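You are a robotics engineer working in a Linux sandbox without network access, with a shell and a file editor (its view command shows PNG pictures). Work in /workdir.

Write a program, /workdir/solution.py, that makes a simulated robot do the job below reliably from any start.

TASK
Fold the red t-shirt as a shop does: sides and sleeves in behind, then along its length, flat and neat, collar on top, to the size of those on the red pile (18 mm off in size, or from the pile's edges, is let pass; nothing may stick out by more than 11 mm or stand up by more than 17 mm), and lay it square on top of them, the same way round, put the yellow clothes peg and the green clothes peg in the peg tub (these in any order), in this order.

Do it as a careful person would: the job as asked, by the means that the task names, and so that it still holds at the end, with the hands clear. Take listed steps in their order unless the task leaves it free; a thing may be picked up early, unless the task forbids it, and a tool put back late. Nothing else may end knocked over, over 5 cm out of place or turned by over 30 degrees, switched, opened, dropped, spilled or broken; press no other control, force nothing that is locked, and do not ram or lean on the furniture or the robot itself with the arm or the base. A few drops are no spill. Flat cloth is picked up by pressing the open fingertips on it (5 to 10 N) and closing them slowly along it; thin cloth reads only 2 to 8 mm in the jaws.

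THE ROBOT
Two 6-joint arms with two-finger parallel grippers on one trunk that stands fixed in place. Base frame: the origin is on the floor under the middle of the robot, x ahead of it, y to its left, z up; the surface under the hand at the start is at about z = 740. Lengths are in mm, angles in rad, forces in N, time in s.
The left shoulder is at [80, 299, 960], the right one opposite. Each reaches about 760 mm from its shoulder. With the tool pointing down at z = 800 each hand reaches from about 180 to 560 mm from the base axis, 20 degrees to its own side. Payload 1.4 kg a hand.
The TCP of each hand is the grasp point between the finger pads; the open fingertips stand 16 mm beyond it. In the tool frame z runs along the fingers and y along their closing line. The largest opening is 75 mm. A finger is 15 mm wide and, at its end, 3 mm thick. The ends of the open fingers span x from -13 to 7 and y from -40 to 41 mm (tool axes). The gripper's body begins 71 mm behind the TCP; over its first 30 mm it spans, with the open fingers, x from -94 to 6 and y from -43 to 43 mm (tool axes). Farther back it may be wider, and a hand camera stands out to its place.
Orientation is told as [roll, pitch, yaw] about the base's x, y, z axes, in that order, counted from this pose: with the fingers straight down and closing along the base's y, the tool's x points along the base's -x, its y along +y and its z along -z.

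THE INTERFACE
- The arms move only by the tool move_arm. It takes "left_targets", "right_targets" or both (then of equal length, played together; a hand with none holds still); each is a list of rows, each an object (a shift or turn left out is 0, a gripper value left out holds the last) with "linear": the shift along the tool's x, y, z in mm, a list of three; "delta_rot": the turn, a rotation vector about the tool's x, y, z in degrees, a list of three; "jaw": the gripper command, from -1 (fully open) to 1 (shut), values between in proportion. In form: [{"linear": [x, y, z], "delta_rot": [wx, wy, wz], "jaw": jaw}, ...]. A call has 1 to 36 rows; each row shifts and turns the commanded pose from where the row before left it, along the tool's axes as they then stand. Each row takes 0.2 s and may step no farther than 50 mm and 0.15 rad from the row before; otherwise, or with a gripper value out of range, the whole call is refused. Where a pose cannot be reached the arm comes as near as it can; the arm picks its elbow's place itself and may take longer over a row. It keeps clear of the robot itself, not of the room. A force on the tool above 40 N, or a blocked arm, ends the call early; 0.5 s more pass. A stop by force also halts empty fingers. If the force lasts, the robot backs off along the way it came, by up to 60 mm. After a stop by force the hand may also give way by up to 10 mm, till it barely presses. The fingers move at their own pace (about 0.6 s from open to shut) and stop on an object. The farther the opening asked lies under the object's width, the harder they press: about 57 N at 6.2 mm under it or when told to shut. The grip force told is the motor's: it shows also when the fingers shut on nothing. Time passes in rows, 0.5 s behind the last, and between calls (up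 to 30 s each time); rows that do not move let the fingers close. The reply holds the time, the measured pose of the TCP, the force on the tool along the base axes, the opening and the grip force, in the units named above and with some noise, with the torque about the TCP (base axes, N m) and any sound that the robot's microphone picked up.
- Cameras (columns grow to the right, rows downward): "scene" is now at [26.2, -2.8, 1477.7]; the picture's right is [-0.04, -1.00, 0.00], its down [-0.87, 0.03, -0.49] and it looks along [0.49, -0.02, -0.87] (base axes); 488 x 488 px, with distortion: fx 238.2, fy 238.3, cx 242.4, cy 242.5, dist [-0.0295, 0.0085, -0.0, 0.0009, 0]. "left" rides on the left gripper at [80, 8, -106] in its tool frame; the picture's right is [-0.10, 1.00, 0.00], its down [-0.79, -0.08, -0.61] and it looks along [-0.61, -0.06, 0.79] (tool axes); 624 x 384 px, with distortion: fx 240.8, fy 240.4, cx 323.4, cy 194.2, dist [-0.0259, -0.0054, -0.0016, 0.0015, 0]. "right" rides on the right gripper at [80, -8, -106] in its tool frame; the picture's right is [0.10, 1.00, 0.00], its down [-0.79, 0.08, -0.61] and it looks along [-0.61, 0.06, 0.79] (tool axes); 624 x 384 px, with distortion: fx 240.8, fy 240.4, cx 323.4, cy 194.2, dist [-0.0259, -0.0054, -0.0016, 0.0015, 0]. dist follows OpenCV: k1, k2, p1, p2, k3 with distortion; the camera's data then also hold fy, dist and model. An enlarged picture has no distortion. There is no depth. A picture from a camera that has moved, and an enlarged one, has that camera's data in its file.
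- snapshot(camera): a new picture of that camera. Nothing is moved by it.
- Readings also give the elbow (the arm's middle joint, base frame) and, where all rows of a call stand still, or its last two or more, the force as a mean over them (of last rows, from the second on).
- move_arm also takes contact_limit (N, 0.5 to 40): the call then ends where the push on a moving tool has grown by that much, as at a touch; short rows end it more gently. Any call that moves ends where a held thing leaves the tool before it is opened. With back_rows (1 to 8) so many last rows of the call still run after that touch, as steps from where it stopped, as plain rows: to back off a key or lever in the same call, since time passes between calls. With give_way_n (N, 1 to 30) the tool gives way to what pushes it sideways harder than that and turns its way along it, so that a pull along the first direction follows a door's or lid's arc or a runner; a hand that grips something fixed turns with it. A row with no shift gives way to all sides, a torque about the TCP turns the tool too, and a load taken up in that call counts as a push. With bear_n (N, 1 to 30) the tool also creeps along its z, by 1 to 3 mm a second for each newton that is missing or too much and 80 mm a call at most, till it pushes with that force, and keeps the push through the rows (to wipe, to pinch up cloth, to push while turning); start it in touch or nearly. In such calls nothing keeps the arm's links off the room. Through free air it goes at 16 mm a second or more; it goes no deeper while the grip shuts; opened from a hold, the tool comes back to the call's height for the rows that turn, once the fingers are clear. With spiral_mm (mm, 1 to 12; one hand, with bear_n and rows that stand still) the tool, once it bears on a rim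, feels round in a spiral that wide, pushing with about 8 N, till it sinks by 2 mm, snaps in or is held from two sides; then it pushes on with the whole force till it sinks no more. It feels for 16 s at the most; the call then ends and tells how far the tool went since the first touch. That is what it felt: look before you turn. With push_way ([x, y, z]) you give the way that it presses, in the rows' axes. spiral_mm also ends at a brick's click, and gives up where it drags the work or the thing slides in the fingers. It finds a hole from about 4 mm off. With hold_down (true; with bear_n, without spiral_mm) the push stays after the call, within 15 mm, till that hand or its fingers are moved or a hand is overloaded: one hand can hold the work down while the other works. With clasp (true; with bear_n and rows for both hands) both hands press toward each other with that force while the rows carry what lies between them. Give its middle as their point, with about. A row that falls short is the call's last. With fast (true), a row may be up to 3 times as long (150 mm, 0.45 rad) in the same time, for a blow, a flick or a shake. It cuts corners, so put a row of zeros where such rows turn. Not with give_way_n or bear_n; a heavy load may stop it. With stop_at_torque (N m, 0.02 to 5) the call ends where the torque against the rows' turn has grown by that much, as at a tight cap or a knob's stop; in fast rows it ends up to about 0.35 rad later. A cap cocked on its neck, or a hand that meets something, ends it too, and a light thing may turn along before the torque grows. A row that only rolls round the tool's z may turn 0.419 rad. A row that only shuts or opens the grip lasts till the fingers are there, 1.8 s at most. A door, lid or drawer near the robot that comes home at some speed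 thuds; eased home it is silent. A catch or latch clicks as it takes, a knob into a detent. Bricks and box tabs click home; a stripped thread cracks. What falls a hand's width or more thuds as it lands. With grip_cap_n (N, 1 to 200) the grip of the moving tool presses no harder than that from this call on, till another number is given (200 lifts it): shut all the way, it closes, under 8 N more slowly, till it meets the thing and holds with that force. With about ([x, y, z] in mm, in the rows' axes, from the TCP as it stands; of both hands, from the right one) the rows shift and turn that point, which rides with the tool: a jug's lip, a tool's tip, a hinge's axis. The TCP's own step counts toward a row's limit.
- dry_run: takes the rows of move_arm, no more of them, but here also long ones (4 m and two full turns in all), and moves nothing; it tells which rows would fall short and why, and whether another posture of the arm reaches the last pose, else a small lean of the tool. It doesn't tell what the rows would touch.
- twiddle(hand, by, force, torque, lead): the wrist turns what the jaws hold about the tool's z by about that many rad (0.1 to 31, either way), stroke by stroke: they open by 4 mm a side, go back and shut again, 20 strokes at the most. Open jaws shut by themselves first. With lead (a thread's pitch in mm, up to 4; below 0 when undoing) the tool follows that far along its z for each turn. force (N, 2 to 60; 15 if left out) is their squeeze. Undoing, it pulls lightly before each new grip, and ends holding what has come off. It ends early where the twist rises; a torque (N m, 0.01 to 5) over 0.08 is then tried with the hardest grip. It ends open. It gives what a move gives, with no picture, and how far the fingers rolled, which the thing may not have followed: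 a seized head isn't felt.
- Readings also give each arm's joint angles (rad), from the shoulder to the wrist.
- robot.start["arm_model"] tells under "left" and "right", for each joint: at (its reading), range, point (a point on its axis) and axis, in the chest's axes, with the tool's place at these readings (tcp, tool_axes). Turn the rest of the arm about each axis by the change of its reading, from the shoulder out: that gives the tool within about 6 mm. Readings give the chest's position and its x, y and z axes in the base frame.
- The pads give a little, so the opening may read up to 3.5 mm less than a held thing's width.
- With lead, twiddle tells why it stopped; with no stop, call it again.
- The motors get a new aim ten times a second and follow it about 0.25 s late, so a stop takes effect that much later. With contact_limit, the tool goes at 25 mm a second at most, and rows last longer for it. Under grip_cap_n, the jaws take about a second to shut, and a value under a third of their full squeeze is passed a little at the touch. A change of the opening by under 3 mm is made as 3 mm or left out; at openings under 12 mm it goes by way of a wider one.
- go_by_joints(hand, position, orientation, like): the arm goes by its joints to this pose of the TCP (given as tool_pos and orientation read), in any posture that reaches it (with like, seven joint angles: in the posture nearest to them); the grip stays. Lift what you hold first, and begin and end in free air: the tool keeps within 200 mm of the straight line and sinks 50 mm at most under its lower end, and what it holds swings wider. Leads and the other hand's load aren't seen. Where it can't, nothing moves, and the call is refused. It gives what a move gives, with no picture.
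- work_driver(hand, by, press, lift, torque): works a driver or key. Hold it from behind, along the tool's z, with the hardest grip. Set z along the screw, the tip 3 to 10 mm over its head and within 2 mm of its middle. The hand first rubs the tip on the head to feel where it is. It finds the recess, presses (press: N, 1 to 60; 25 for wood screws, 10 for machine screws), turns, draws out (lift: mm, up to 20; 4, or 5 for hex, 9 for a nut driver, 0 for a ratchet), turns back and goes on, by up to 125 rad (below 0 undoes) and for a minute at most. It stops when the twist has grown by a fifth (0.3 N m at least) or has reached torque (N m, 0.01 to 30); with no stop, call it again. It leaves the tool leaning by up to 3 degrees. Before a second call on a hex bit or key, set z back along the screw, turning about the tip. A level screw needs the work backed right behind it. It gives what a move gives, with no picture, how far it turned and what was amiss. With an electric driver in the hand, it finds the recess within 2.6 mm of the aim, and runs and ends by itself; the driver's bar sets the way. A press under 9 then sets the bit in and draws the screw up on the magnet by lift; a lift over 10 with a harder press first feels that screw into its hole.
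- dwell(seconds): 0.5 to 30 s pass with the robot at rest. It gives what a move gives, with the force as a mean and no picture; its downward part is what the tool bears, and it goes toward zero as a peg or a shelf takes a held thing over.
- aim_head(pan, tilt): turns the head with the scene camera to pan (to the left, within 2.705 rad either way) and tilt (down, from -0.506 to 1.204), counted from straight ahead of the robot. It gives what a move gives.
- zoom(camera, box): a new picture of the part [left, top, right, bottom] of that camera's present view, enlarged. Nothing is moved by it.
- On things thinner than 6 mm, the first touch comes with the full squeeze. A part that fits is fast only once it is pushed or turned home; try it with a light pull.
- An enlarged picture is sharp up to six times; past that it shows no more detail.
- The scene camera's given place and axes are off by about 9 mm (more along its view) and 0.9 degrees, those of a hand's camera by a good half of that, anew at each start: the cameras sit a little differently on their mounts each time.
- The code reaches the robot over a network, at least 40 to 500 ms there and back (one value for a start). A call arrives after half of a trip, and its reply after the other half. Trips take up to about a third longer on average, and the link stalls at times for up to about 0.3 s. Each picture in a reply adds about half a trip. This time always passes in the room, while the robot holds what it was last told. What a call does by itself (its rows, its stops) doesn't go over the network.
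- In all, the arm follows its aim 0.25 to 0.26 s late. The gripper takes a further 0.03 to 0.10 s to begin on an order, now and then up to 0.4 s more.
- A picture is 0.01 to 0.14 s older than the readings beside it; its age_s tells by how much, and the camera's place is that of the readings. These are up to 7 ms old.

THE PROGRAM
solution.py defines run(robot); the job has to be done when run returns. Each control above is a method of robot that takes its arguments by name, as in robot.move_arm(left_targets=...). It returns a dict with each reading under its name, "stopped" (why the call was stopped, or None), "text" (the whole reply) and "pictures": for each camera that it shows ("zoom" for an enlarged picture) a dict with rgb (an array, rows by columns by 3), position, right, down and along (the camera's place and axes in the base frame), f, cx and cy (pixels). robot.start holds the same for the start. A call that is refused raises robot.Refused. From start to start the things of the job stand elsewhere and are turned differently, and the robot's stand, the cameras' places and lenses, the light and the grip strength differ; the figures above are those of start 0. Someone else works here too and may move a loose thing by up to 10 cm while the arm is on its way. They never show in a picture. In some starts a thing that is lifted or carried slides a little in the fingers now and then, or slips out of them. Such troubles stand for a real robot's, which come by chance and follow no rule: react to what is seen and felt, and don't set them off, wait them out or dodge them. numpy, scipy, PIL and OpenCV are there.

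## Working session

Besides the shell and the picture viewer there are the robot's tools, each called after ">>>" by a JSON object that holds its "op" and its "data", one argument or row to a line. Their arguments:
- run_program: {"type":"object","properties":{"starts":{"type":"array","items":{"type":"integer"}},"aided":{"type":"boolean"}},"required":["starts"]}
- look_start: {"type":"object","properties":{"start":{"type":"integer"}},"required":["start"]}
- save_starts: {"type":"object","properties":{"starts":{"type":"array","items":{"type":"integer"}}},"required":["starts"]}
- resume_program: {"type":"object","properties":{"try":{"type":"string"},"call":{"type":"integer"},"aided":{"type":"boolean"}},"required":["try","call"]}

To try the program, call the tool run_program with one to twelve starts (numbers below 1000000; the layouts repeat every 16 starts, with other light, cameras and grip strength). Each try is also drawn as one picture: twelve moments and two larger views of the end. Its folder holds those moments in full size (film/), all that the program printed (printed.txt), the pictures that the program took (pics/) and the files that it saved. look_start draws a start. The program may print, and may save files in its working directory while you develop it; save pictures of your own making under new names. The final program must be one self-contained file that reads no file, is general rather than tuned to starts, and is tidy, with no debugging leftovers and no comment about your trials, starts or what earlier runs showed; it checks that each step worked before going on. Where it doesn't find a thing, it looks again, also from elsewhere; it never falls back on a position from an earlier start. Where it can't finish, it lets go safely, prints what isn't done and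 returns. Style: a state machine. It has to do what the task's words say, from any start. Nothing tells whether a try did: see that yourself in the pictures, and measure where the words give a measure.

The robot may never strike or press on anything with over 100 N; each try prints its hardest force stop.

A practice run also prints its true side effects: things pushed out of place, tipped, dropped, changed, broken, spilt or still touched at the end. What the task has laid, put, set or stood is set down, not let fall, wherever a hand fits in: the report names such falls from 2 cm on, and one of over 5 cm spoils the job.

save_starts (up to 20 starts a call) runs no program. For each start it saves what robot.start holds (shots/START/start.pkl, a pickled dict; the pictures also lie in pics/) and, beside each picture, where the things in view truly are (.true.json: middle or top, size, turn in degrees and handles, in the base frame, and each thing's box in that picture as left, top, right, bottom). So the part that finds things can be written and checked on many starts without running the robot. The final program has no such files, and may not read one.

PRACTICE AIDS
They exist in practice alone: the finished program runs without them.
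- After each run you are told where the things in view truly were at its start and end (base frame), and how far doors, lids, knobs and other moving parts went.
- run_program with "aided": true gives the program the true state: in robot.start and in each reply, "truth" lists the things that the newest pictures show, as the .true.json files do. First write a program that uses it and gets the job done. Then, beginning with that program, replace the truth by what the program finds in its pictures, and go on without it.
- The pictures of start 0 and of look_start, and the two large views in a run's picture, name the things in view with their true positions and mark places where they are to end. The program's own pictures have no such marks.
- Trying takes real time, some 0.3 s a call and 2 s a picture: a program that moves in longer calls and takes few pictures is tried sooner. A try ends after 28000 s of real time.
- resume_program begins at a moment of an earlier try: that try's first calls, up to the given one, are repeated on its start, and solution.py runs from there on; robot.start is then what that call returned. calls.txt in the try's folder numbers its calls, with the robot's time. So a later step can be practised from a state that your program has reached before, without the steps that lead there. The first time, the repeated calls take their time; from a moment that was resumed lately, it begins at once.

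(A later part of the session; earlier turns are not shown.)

View /tmp/b.png

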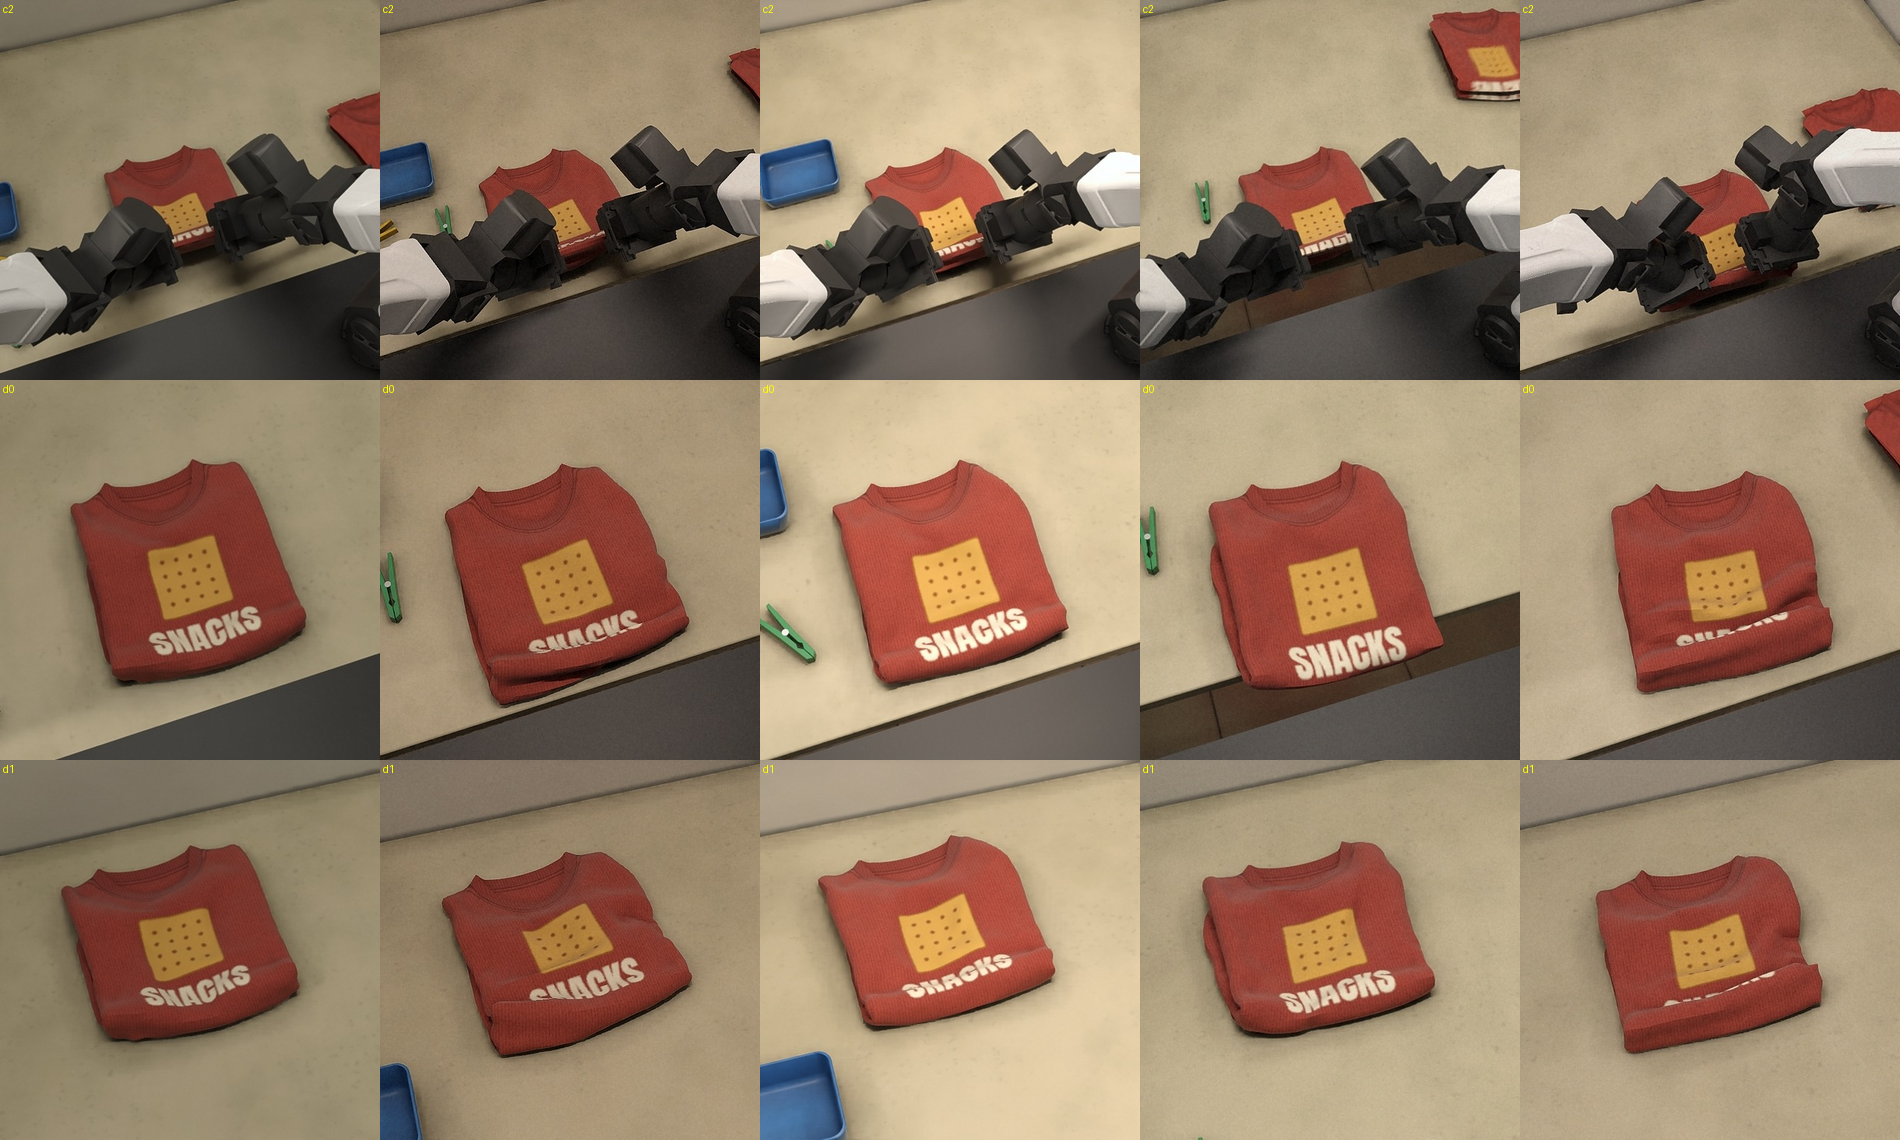

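View /tmp/a.png

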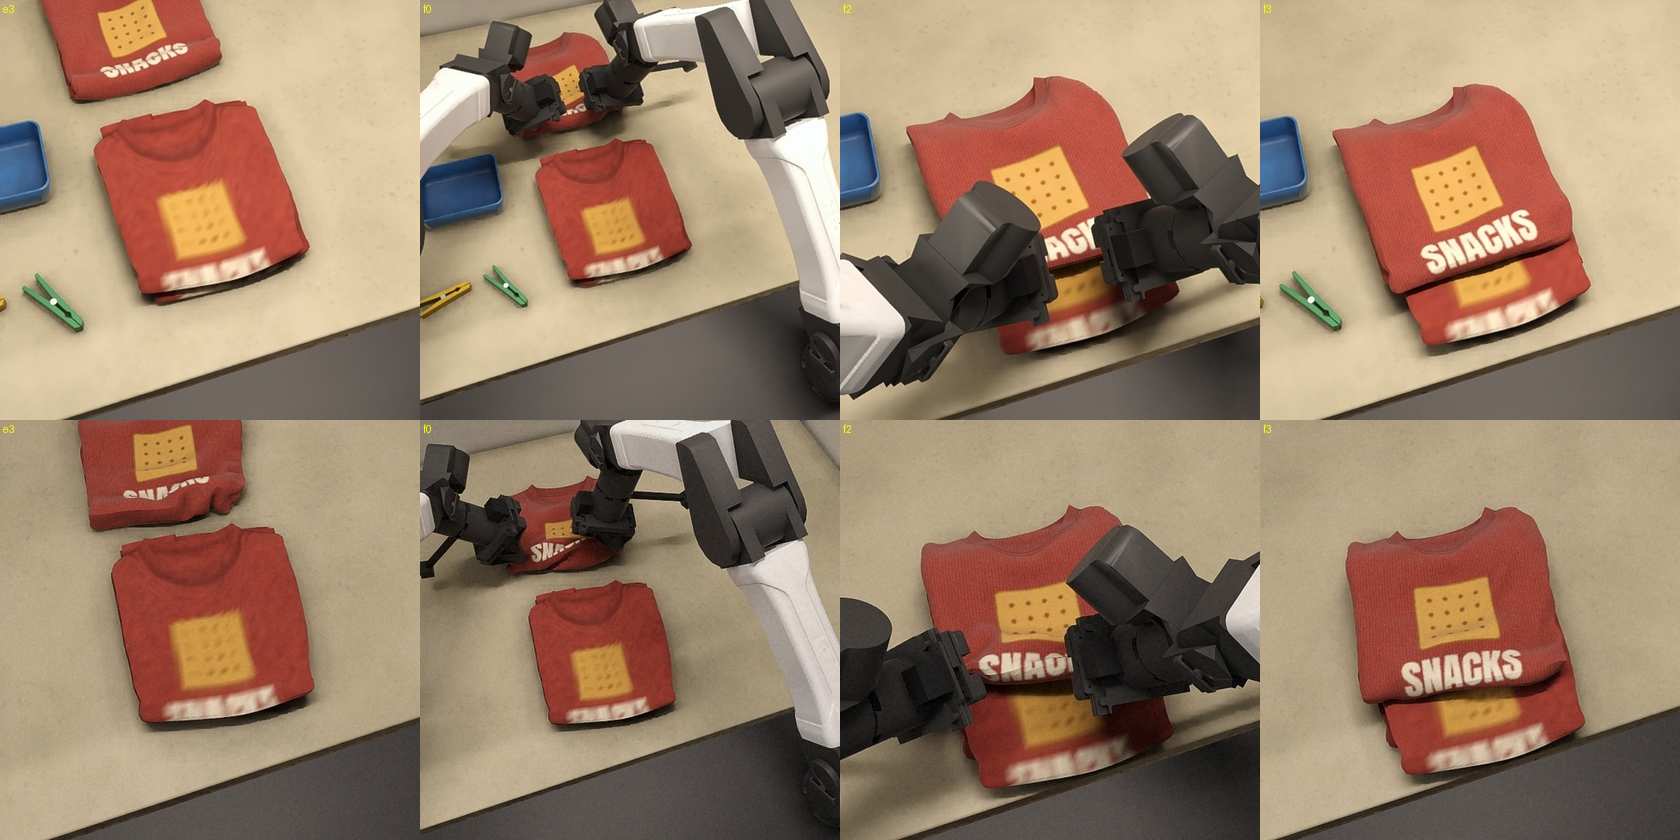

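```bash
cd /workdir && for s in 0 1 2 3 4 6 9 12 15; do echo "== $s"; sed -n '/===== fetch_pile/,$p' runs/026_start$s/log.txt | grep -E "^(piles|pressed|pile|forces|push|clasp|hands|trouble|=====)" | sed -e 's/\.0\([],)]\)/\1/g' | cut -c1-110; done
```

```text
== 0
===== fetch_pile 194
pressed [-5.3  3.1 -5.3] [ 1.2  2.1 11.9]
piles [([367, -373, 771], -86), ([370, -394, 750], -88)]
pile off [-7.7  4.3] -0.41281916972388977
pressed [-4.7  2.3 -3.5] [-1.   1.7  8.6]
piles [([363, -146, 771], -84), ([367, -166, 750], -86)]
pile off [ 5.7 -9.1] 1.587180830276113
forces [0.5 0.8 0. ] [-0.6 -2.7 -1.3]
piles [([355, -139, 771], -85), ([361, -136, 750], -83)]
pile off [-1.7 -1.5] 0.5871808302760989
===== tow 227
piles [([350, -140, 771], -87), ([359, -137, 750], -84)]
hands ended -129.91208885580636
===== pat 264
trouble stopped in row 5 (left hand): the force on the tool passed its limit at 40 N (the readings are from af
== 1
===== fetch_pile 180
pressed [-3.6  3.9 -3.5] [-0.7  2.7 17.4]
piles [([324, -357, 771], -90), ([321, -366, 750], -93)]
pile off [-30.3  13.1] 1.2044156633987537
trouble stopped in row 5 (right hand): the force on the tool passed its limit at 40 N (the readings are from a
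== 2
===== fetch_pile 201
pressed [-7.3  4.8 -3.2] [-2.1  2.9 12.9]
piles [([371, -367, 771], -90), ([371, -392, 750], -91)]
pile off [-17.4  10.9] -4.407809156326879
pressed [-3.6  3.7 -2.8] [ 0.3  1.8 13.1]
piles [([381, -133, 771], -86), ([386, -154, 750], -86)]
pile off [10.6  3.5] -0.40780915632689824
forces [ 1.2  0.2 -0.9] [-0.2 -1.   0.7]
piles [([375, -135, 771], -88), ([381, -136, 750], -84)]
pile off [4.5 1.9] -2.407809156326901
===== tow 234
piles [([375, -135, 771], -88), ([381, -136, 750], -84)]
hands ended -107.10561152031934
===== pat 269
piles [([381, -137, 771], -87), ([382, -136, 750], -84)]
===== return_pile 280
push [   6.7 -271.9] 0 u -3
piles [([408, -400, 771], -91), ([406, -399, 750], -89)]
pile off [-11.4   7.9] -5.479691686669808
push [  46.5 -281.4] -1 u -17
trouble stopped in row 9 (right hand): the force on the tool passed its limit at 40 N (the readings are from a
== 3
===== fetch_pile 178
pressed [-6.3  4.4 -3.2] [-3.1  3.7 19.2]
piles [([226, -318, 771], -96), ([224, -331, 750], -98), ([234, -331, 720], -98)]
pile off [-60.5  23.7] 0.445743077129984
pressed [-3.7  0.9 -3.3] [-1.3  2.1 14.9]
piles [([358, -86, 771], -106), ([341, -98, 750], -110), ([234, -331, 720], -98)]
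pile off [44.6 29.1] -9.55425692287003
clasp trouble stopped in row 4 (left hand): the force on the tool passed its limit at 40 N (the readings are f
piles [([359, -87, 771], -106), ([342, -99, 750], -110), ([234, -331, 720], -98)]
pile off [45.7 28.2] -9.55425692287003
===== tow 209
trouble the hands cannot both reach the shirt
== 4
===== fetch_pile 180
pressed [-3.7  8.7 -3. ] [-0.2 -0.1  8.6]
piles [([391, -372, 771], -92), ([388, -394, 750], -94)]
pile off [-10.9  -3.7] -3.0462386425741164
pressed [-2.3  4.2 -0.3] [-0.1  0.4  4.4]
piles [([398, -134, 771], -89), ([395, -162, 750], -91)]
pile off [ 0.5 -5.9] -0.04623864257409963
forces [ 0.2 -0.5  0. ] [-0.6 -1.6  1.5]
piles [([393, -130, 771], -91), ([399, -135, 750], -87)]
pile off [-4.5 -1.8] -2.046238642574102
===== tow 213
piles [([337, -133, 771], -87), ([372, -134, 750], -85)]
hands ended -104.47602501885281
===== pat 250
piles [([341, -136, 771], -85), ([374, -133, 750], -84)]
===== return_pile 261
push [ -16.5 -280.1] -6 u 9
piles [([333, -404, 771], -96), ([363, -409, 750], -95)]
pile off [-9.1  4.5] -4.973927987260898
push [  26.2 -313. ] 3 u -10
trouble the right hand cannot reach [ 358. -277.  870.]
== 6
===== fetch_pile 195
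pressed [-8.5  6.6 -6. ] [ 0.7  1.1 19.5]
piles [([288, -334, 771], -93), ([291, -374, 750], -95)]
pile off [-59.7  34.6] -2.260553859049766
pressed [-2.8  4.  -3.4] [-1.5  1.6 17.8]
piles [([380, -118, 771], -100), ([378, -163, 750], -103)]
pile off [29.5 11.8] -9.26055385904979
forces [ 0.2  0.9 -0.3] [ 0.5 -0.8  0.9]
piles [([358, -128, 771], -97), ([372, -138, 750], -94)]
pile off [7.7 1.5] -6.260553859049772
===== tow 228
trouble left hand would fall short: row 4 (row 4: the arm would meet the other arm; short by 20.0 mm and 0.122
== 9
===== fetch_pile 205
pressed [-3.   2.2 -2.7] [-0.8  2.4 13.9]
piles [([334, -140, 771], -92), ([333, -155, 750], -94)]
pile off [ 4.4 -3.7] 1.2541508970146151
forces [-0.1  1.8  1.1] [-1.3 -4.1  0.3]
piles [([331, -140, 771], -92), ([332, -142, 750], -92)]
pile off [ 1.4 -3.8] 1.2541508970146151
===== tow 227
piles [([311, -139, 771], -93), ([325, -143, 750], -92)]
hands ended -141.1672273340237
===== pat 257
trouble left hand would fall short: row 4 (row 4: the arm would meet the robot's body; short by 26.0 mm and 0.
== 12
===== fetch_pile 190
pressed [-7.2  3.  -3. ] [-5.   3.6 11.1]
piles [([349, -373, 771], -94), ([347, -385, 750], -96)]
pile off [-35.1   1. ] -2.610919285910732
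pressed [-2.3  0.4 -1.9] [-1.1  1.3  9.7]
piles [([399, -126, 771], -90), ([397, -136, 750], -93)]
pile off [8.9 9.1] 1.3890807140892478
forces [-0.1  1.4  0.1] [-1.2 -0.4 -0.7]
piles [([395, -133, 771], -93), ([395, -137, 750], -93)]
pile off [5.1 2. ] -1.6109192859107435
===== tow 223
piles [([395, -133, 771], -93), ([395, -137, 750], -93)]
hands ended -102.20034985424952
===== pat 251
piles [([397, -137, 771], -92), ([396, -137, 750], -93)]
===== return_pile 262
push [  82.9 -304.4] 21 u -39
piles [([490, -426, 771], -77), ([493, -422, 750], -78)]
pile off [-21.5  13.4] -5.833366373640071
push [ 100. -187.] -24 u -40
piles [([507, -571, 771], -107), ([506, -573, 750], -107)]
pile back [-92.   19.3] -4.999999999999995
== 15
===== fetch_pile 190
pressed [-3.   1.5 -4.7] [-0.2  3.3 16.9]
piles [([280, -330, 771], -94), ([277, -342, 750], -96)]
pile off [-60.4  19.9] -0.3189302155557588
pressed [-4.6 -0.8 -3.7] [ 0.   1.4 15.9]
piles [([386, -96, 771], -92), ([383, -107, 750], -94)]
pile off [30.4 20.2] 1.681069784444244
forces [ 0.2 -0.1 -0.9] [-1.8  1.1 -0.4]
piles [([367, -111, 771], -97), ([377, -115, 750], -97)]
pile off [12.4  4.1] -3.318930215555776
===== tow 223
piles [([311, -111, 771], -92), ([345, -112, 750], -95)]
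hands ended -88.6142610212654
===== pat 253
trouble left hand would fall short: row 3 (row 3: the arm would meet the robot's body; short by 13.0 mm and 0.
```

```bash
cd /workdir && ls dev && wc -l dev/p1_core.py dev/p2_cloth.py dev/e14.py dev/devlog.py dev/t_fake.py
```

```text
cal.py
cal2.pkl
cal2.py
cal3.py
cal4.py
clear.py
clear2.py
devlog.py
e1.py
e10.py
e11.py
e12.py
e13.py
e14.py
e2.py
e3.py
e4.py
e5.py
e6.py
e7.py
e8.py
e9.py
fake.py
kin.py
layouts.py
lib0.py
lib1.py
mont.py
p1_core.py
p2_cloth.py
rect.py
t_cal.py
t_fake.py
t_ik.py
t_probe.py
t_reach.py
t_sh.py
tmpl.py
tops.py
  680 dev/p1_core.py
  130 dev/p2_cloth.py
  454 dev/e14.py
   43 dev/devlog.py
   48 dev/t_fake.py
 1355 total
```

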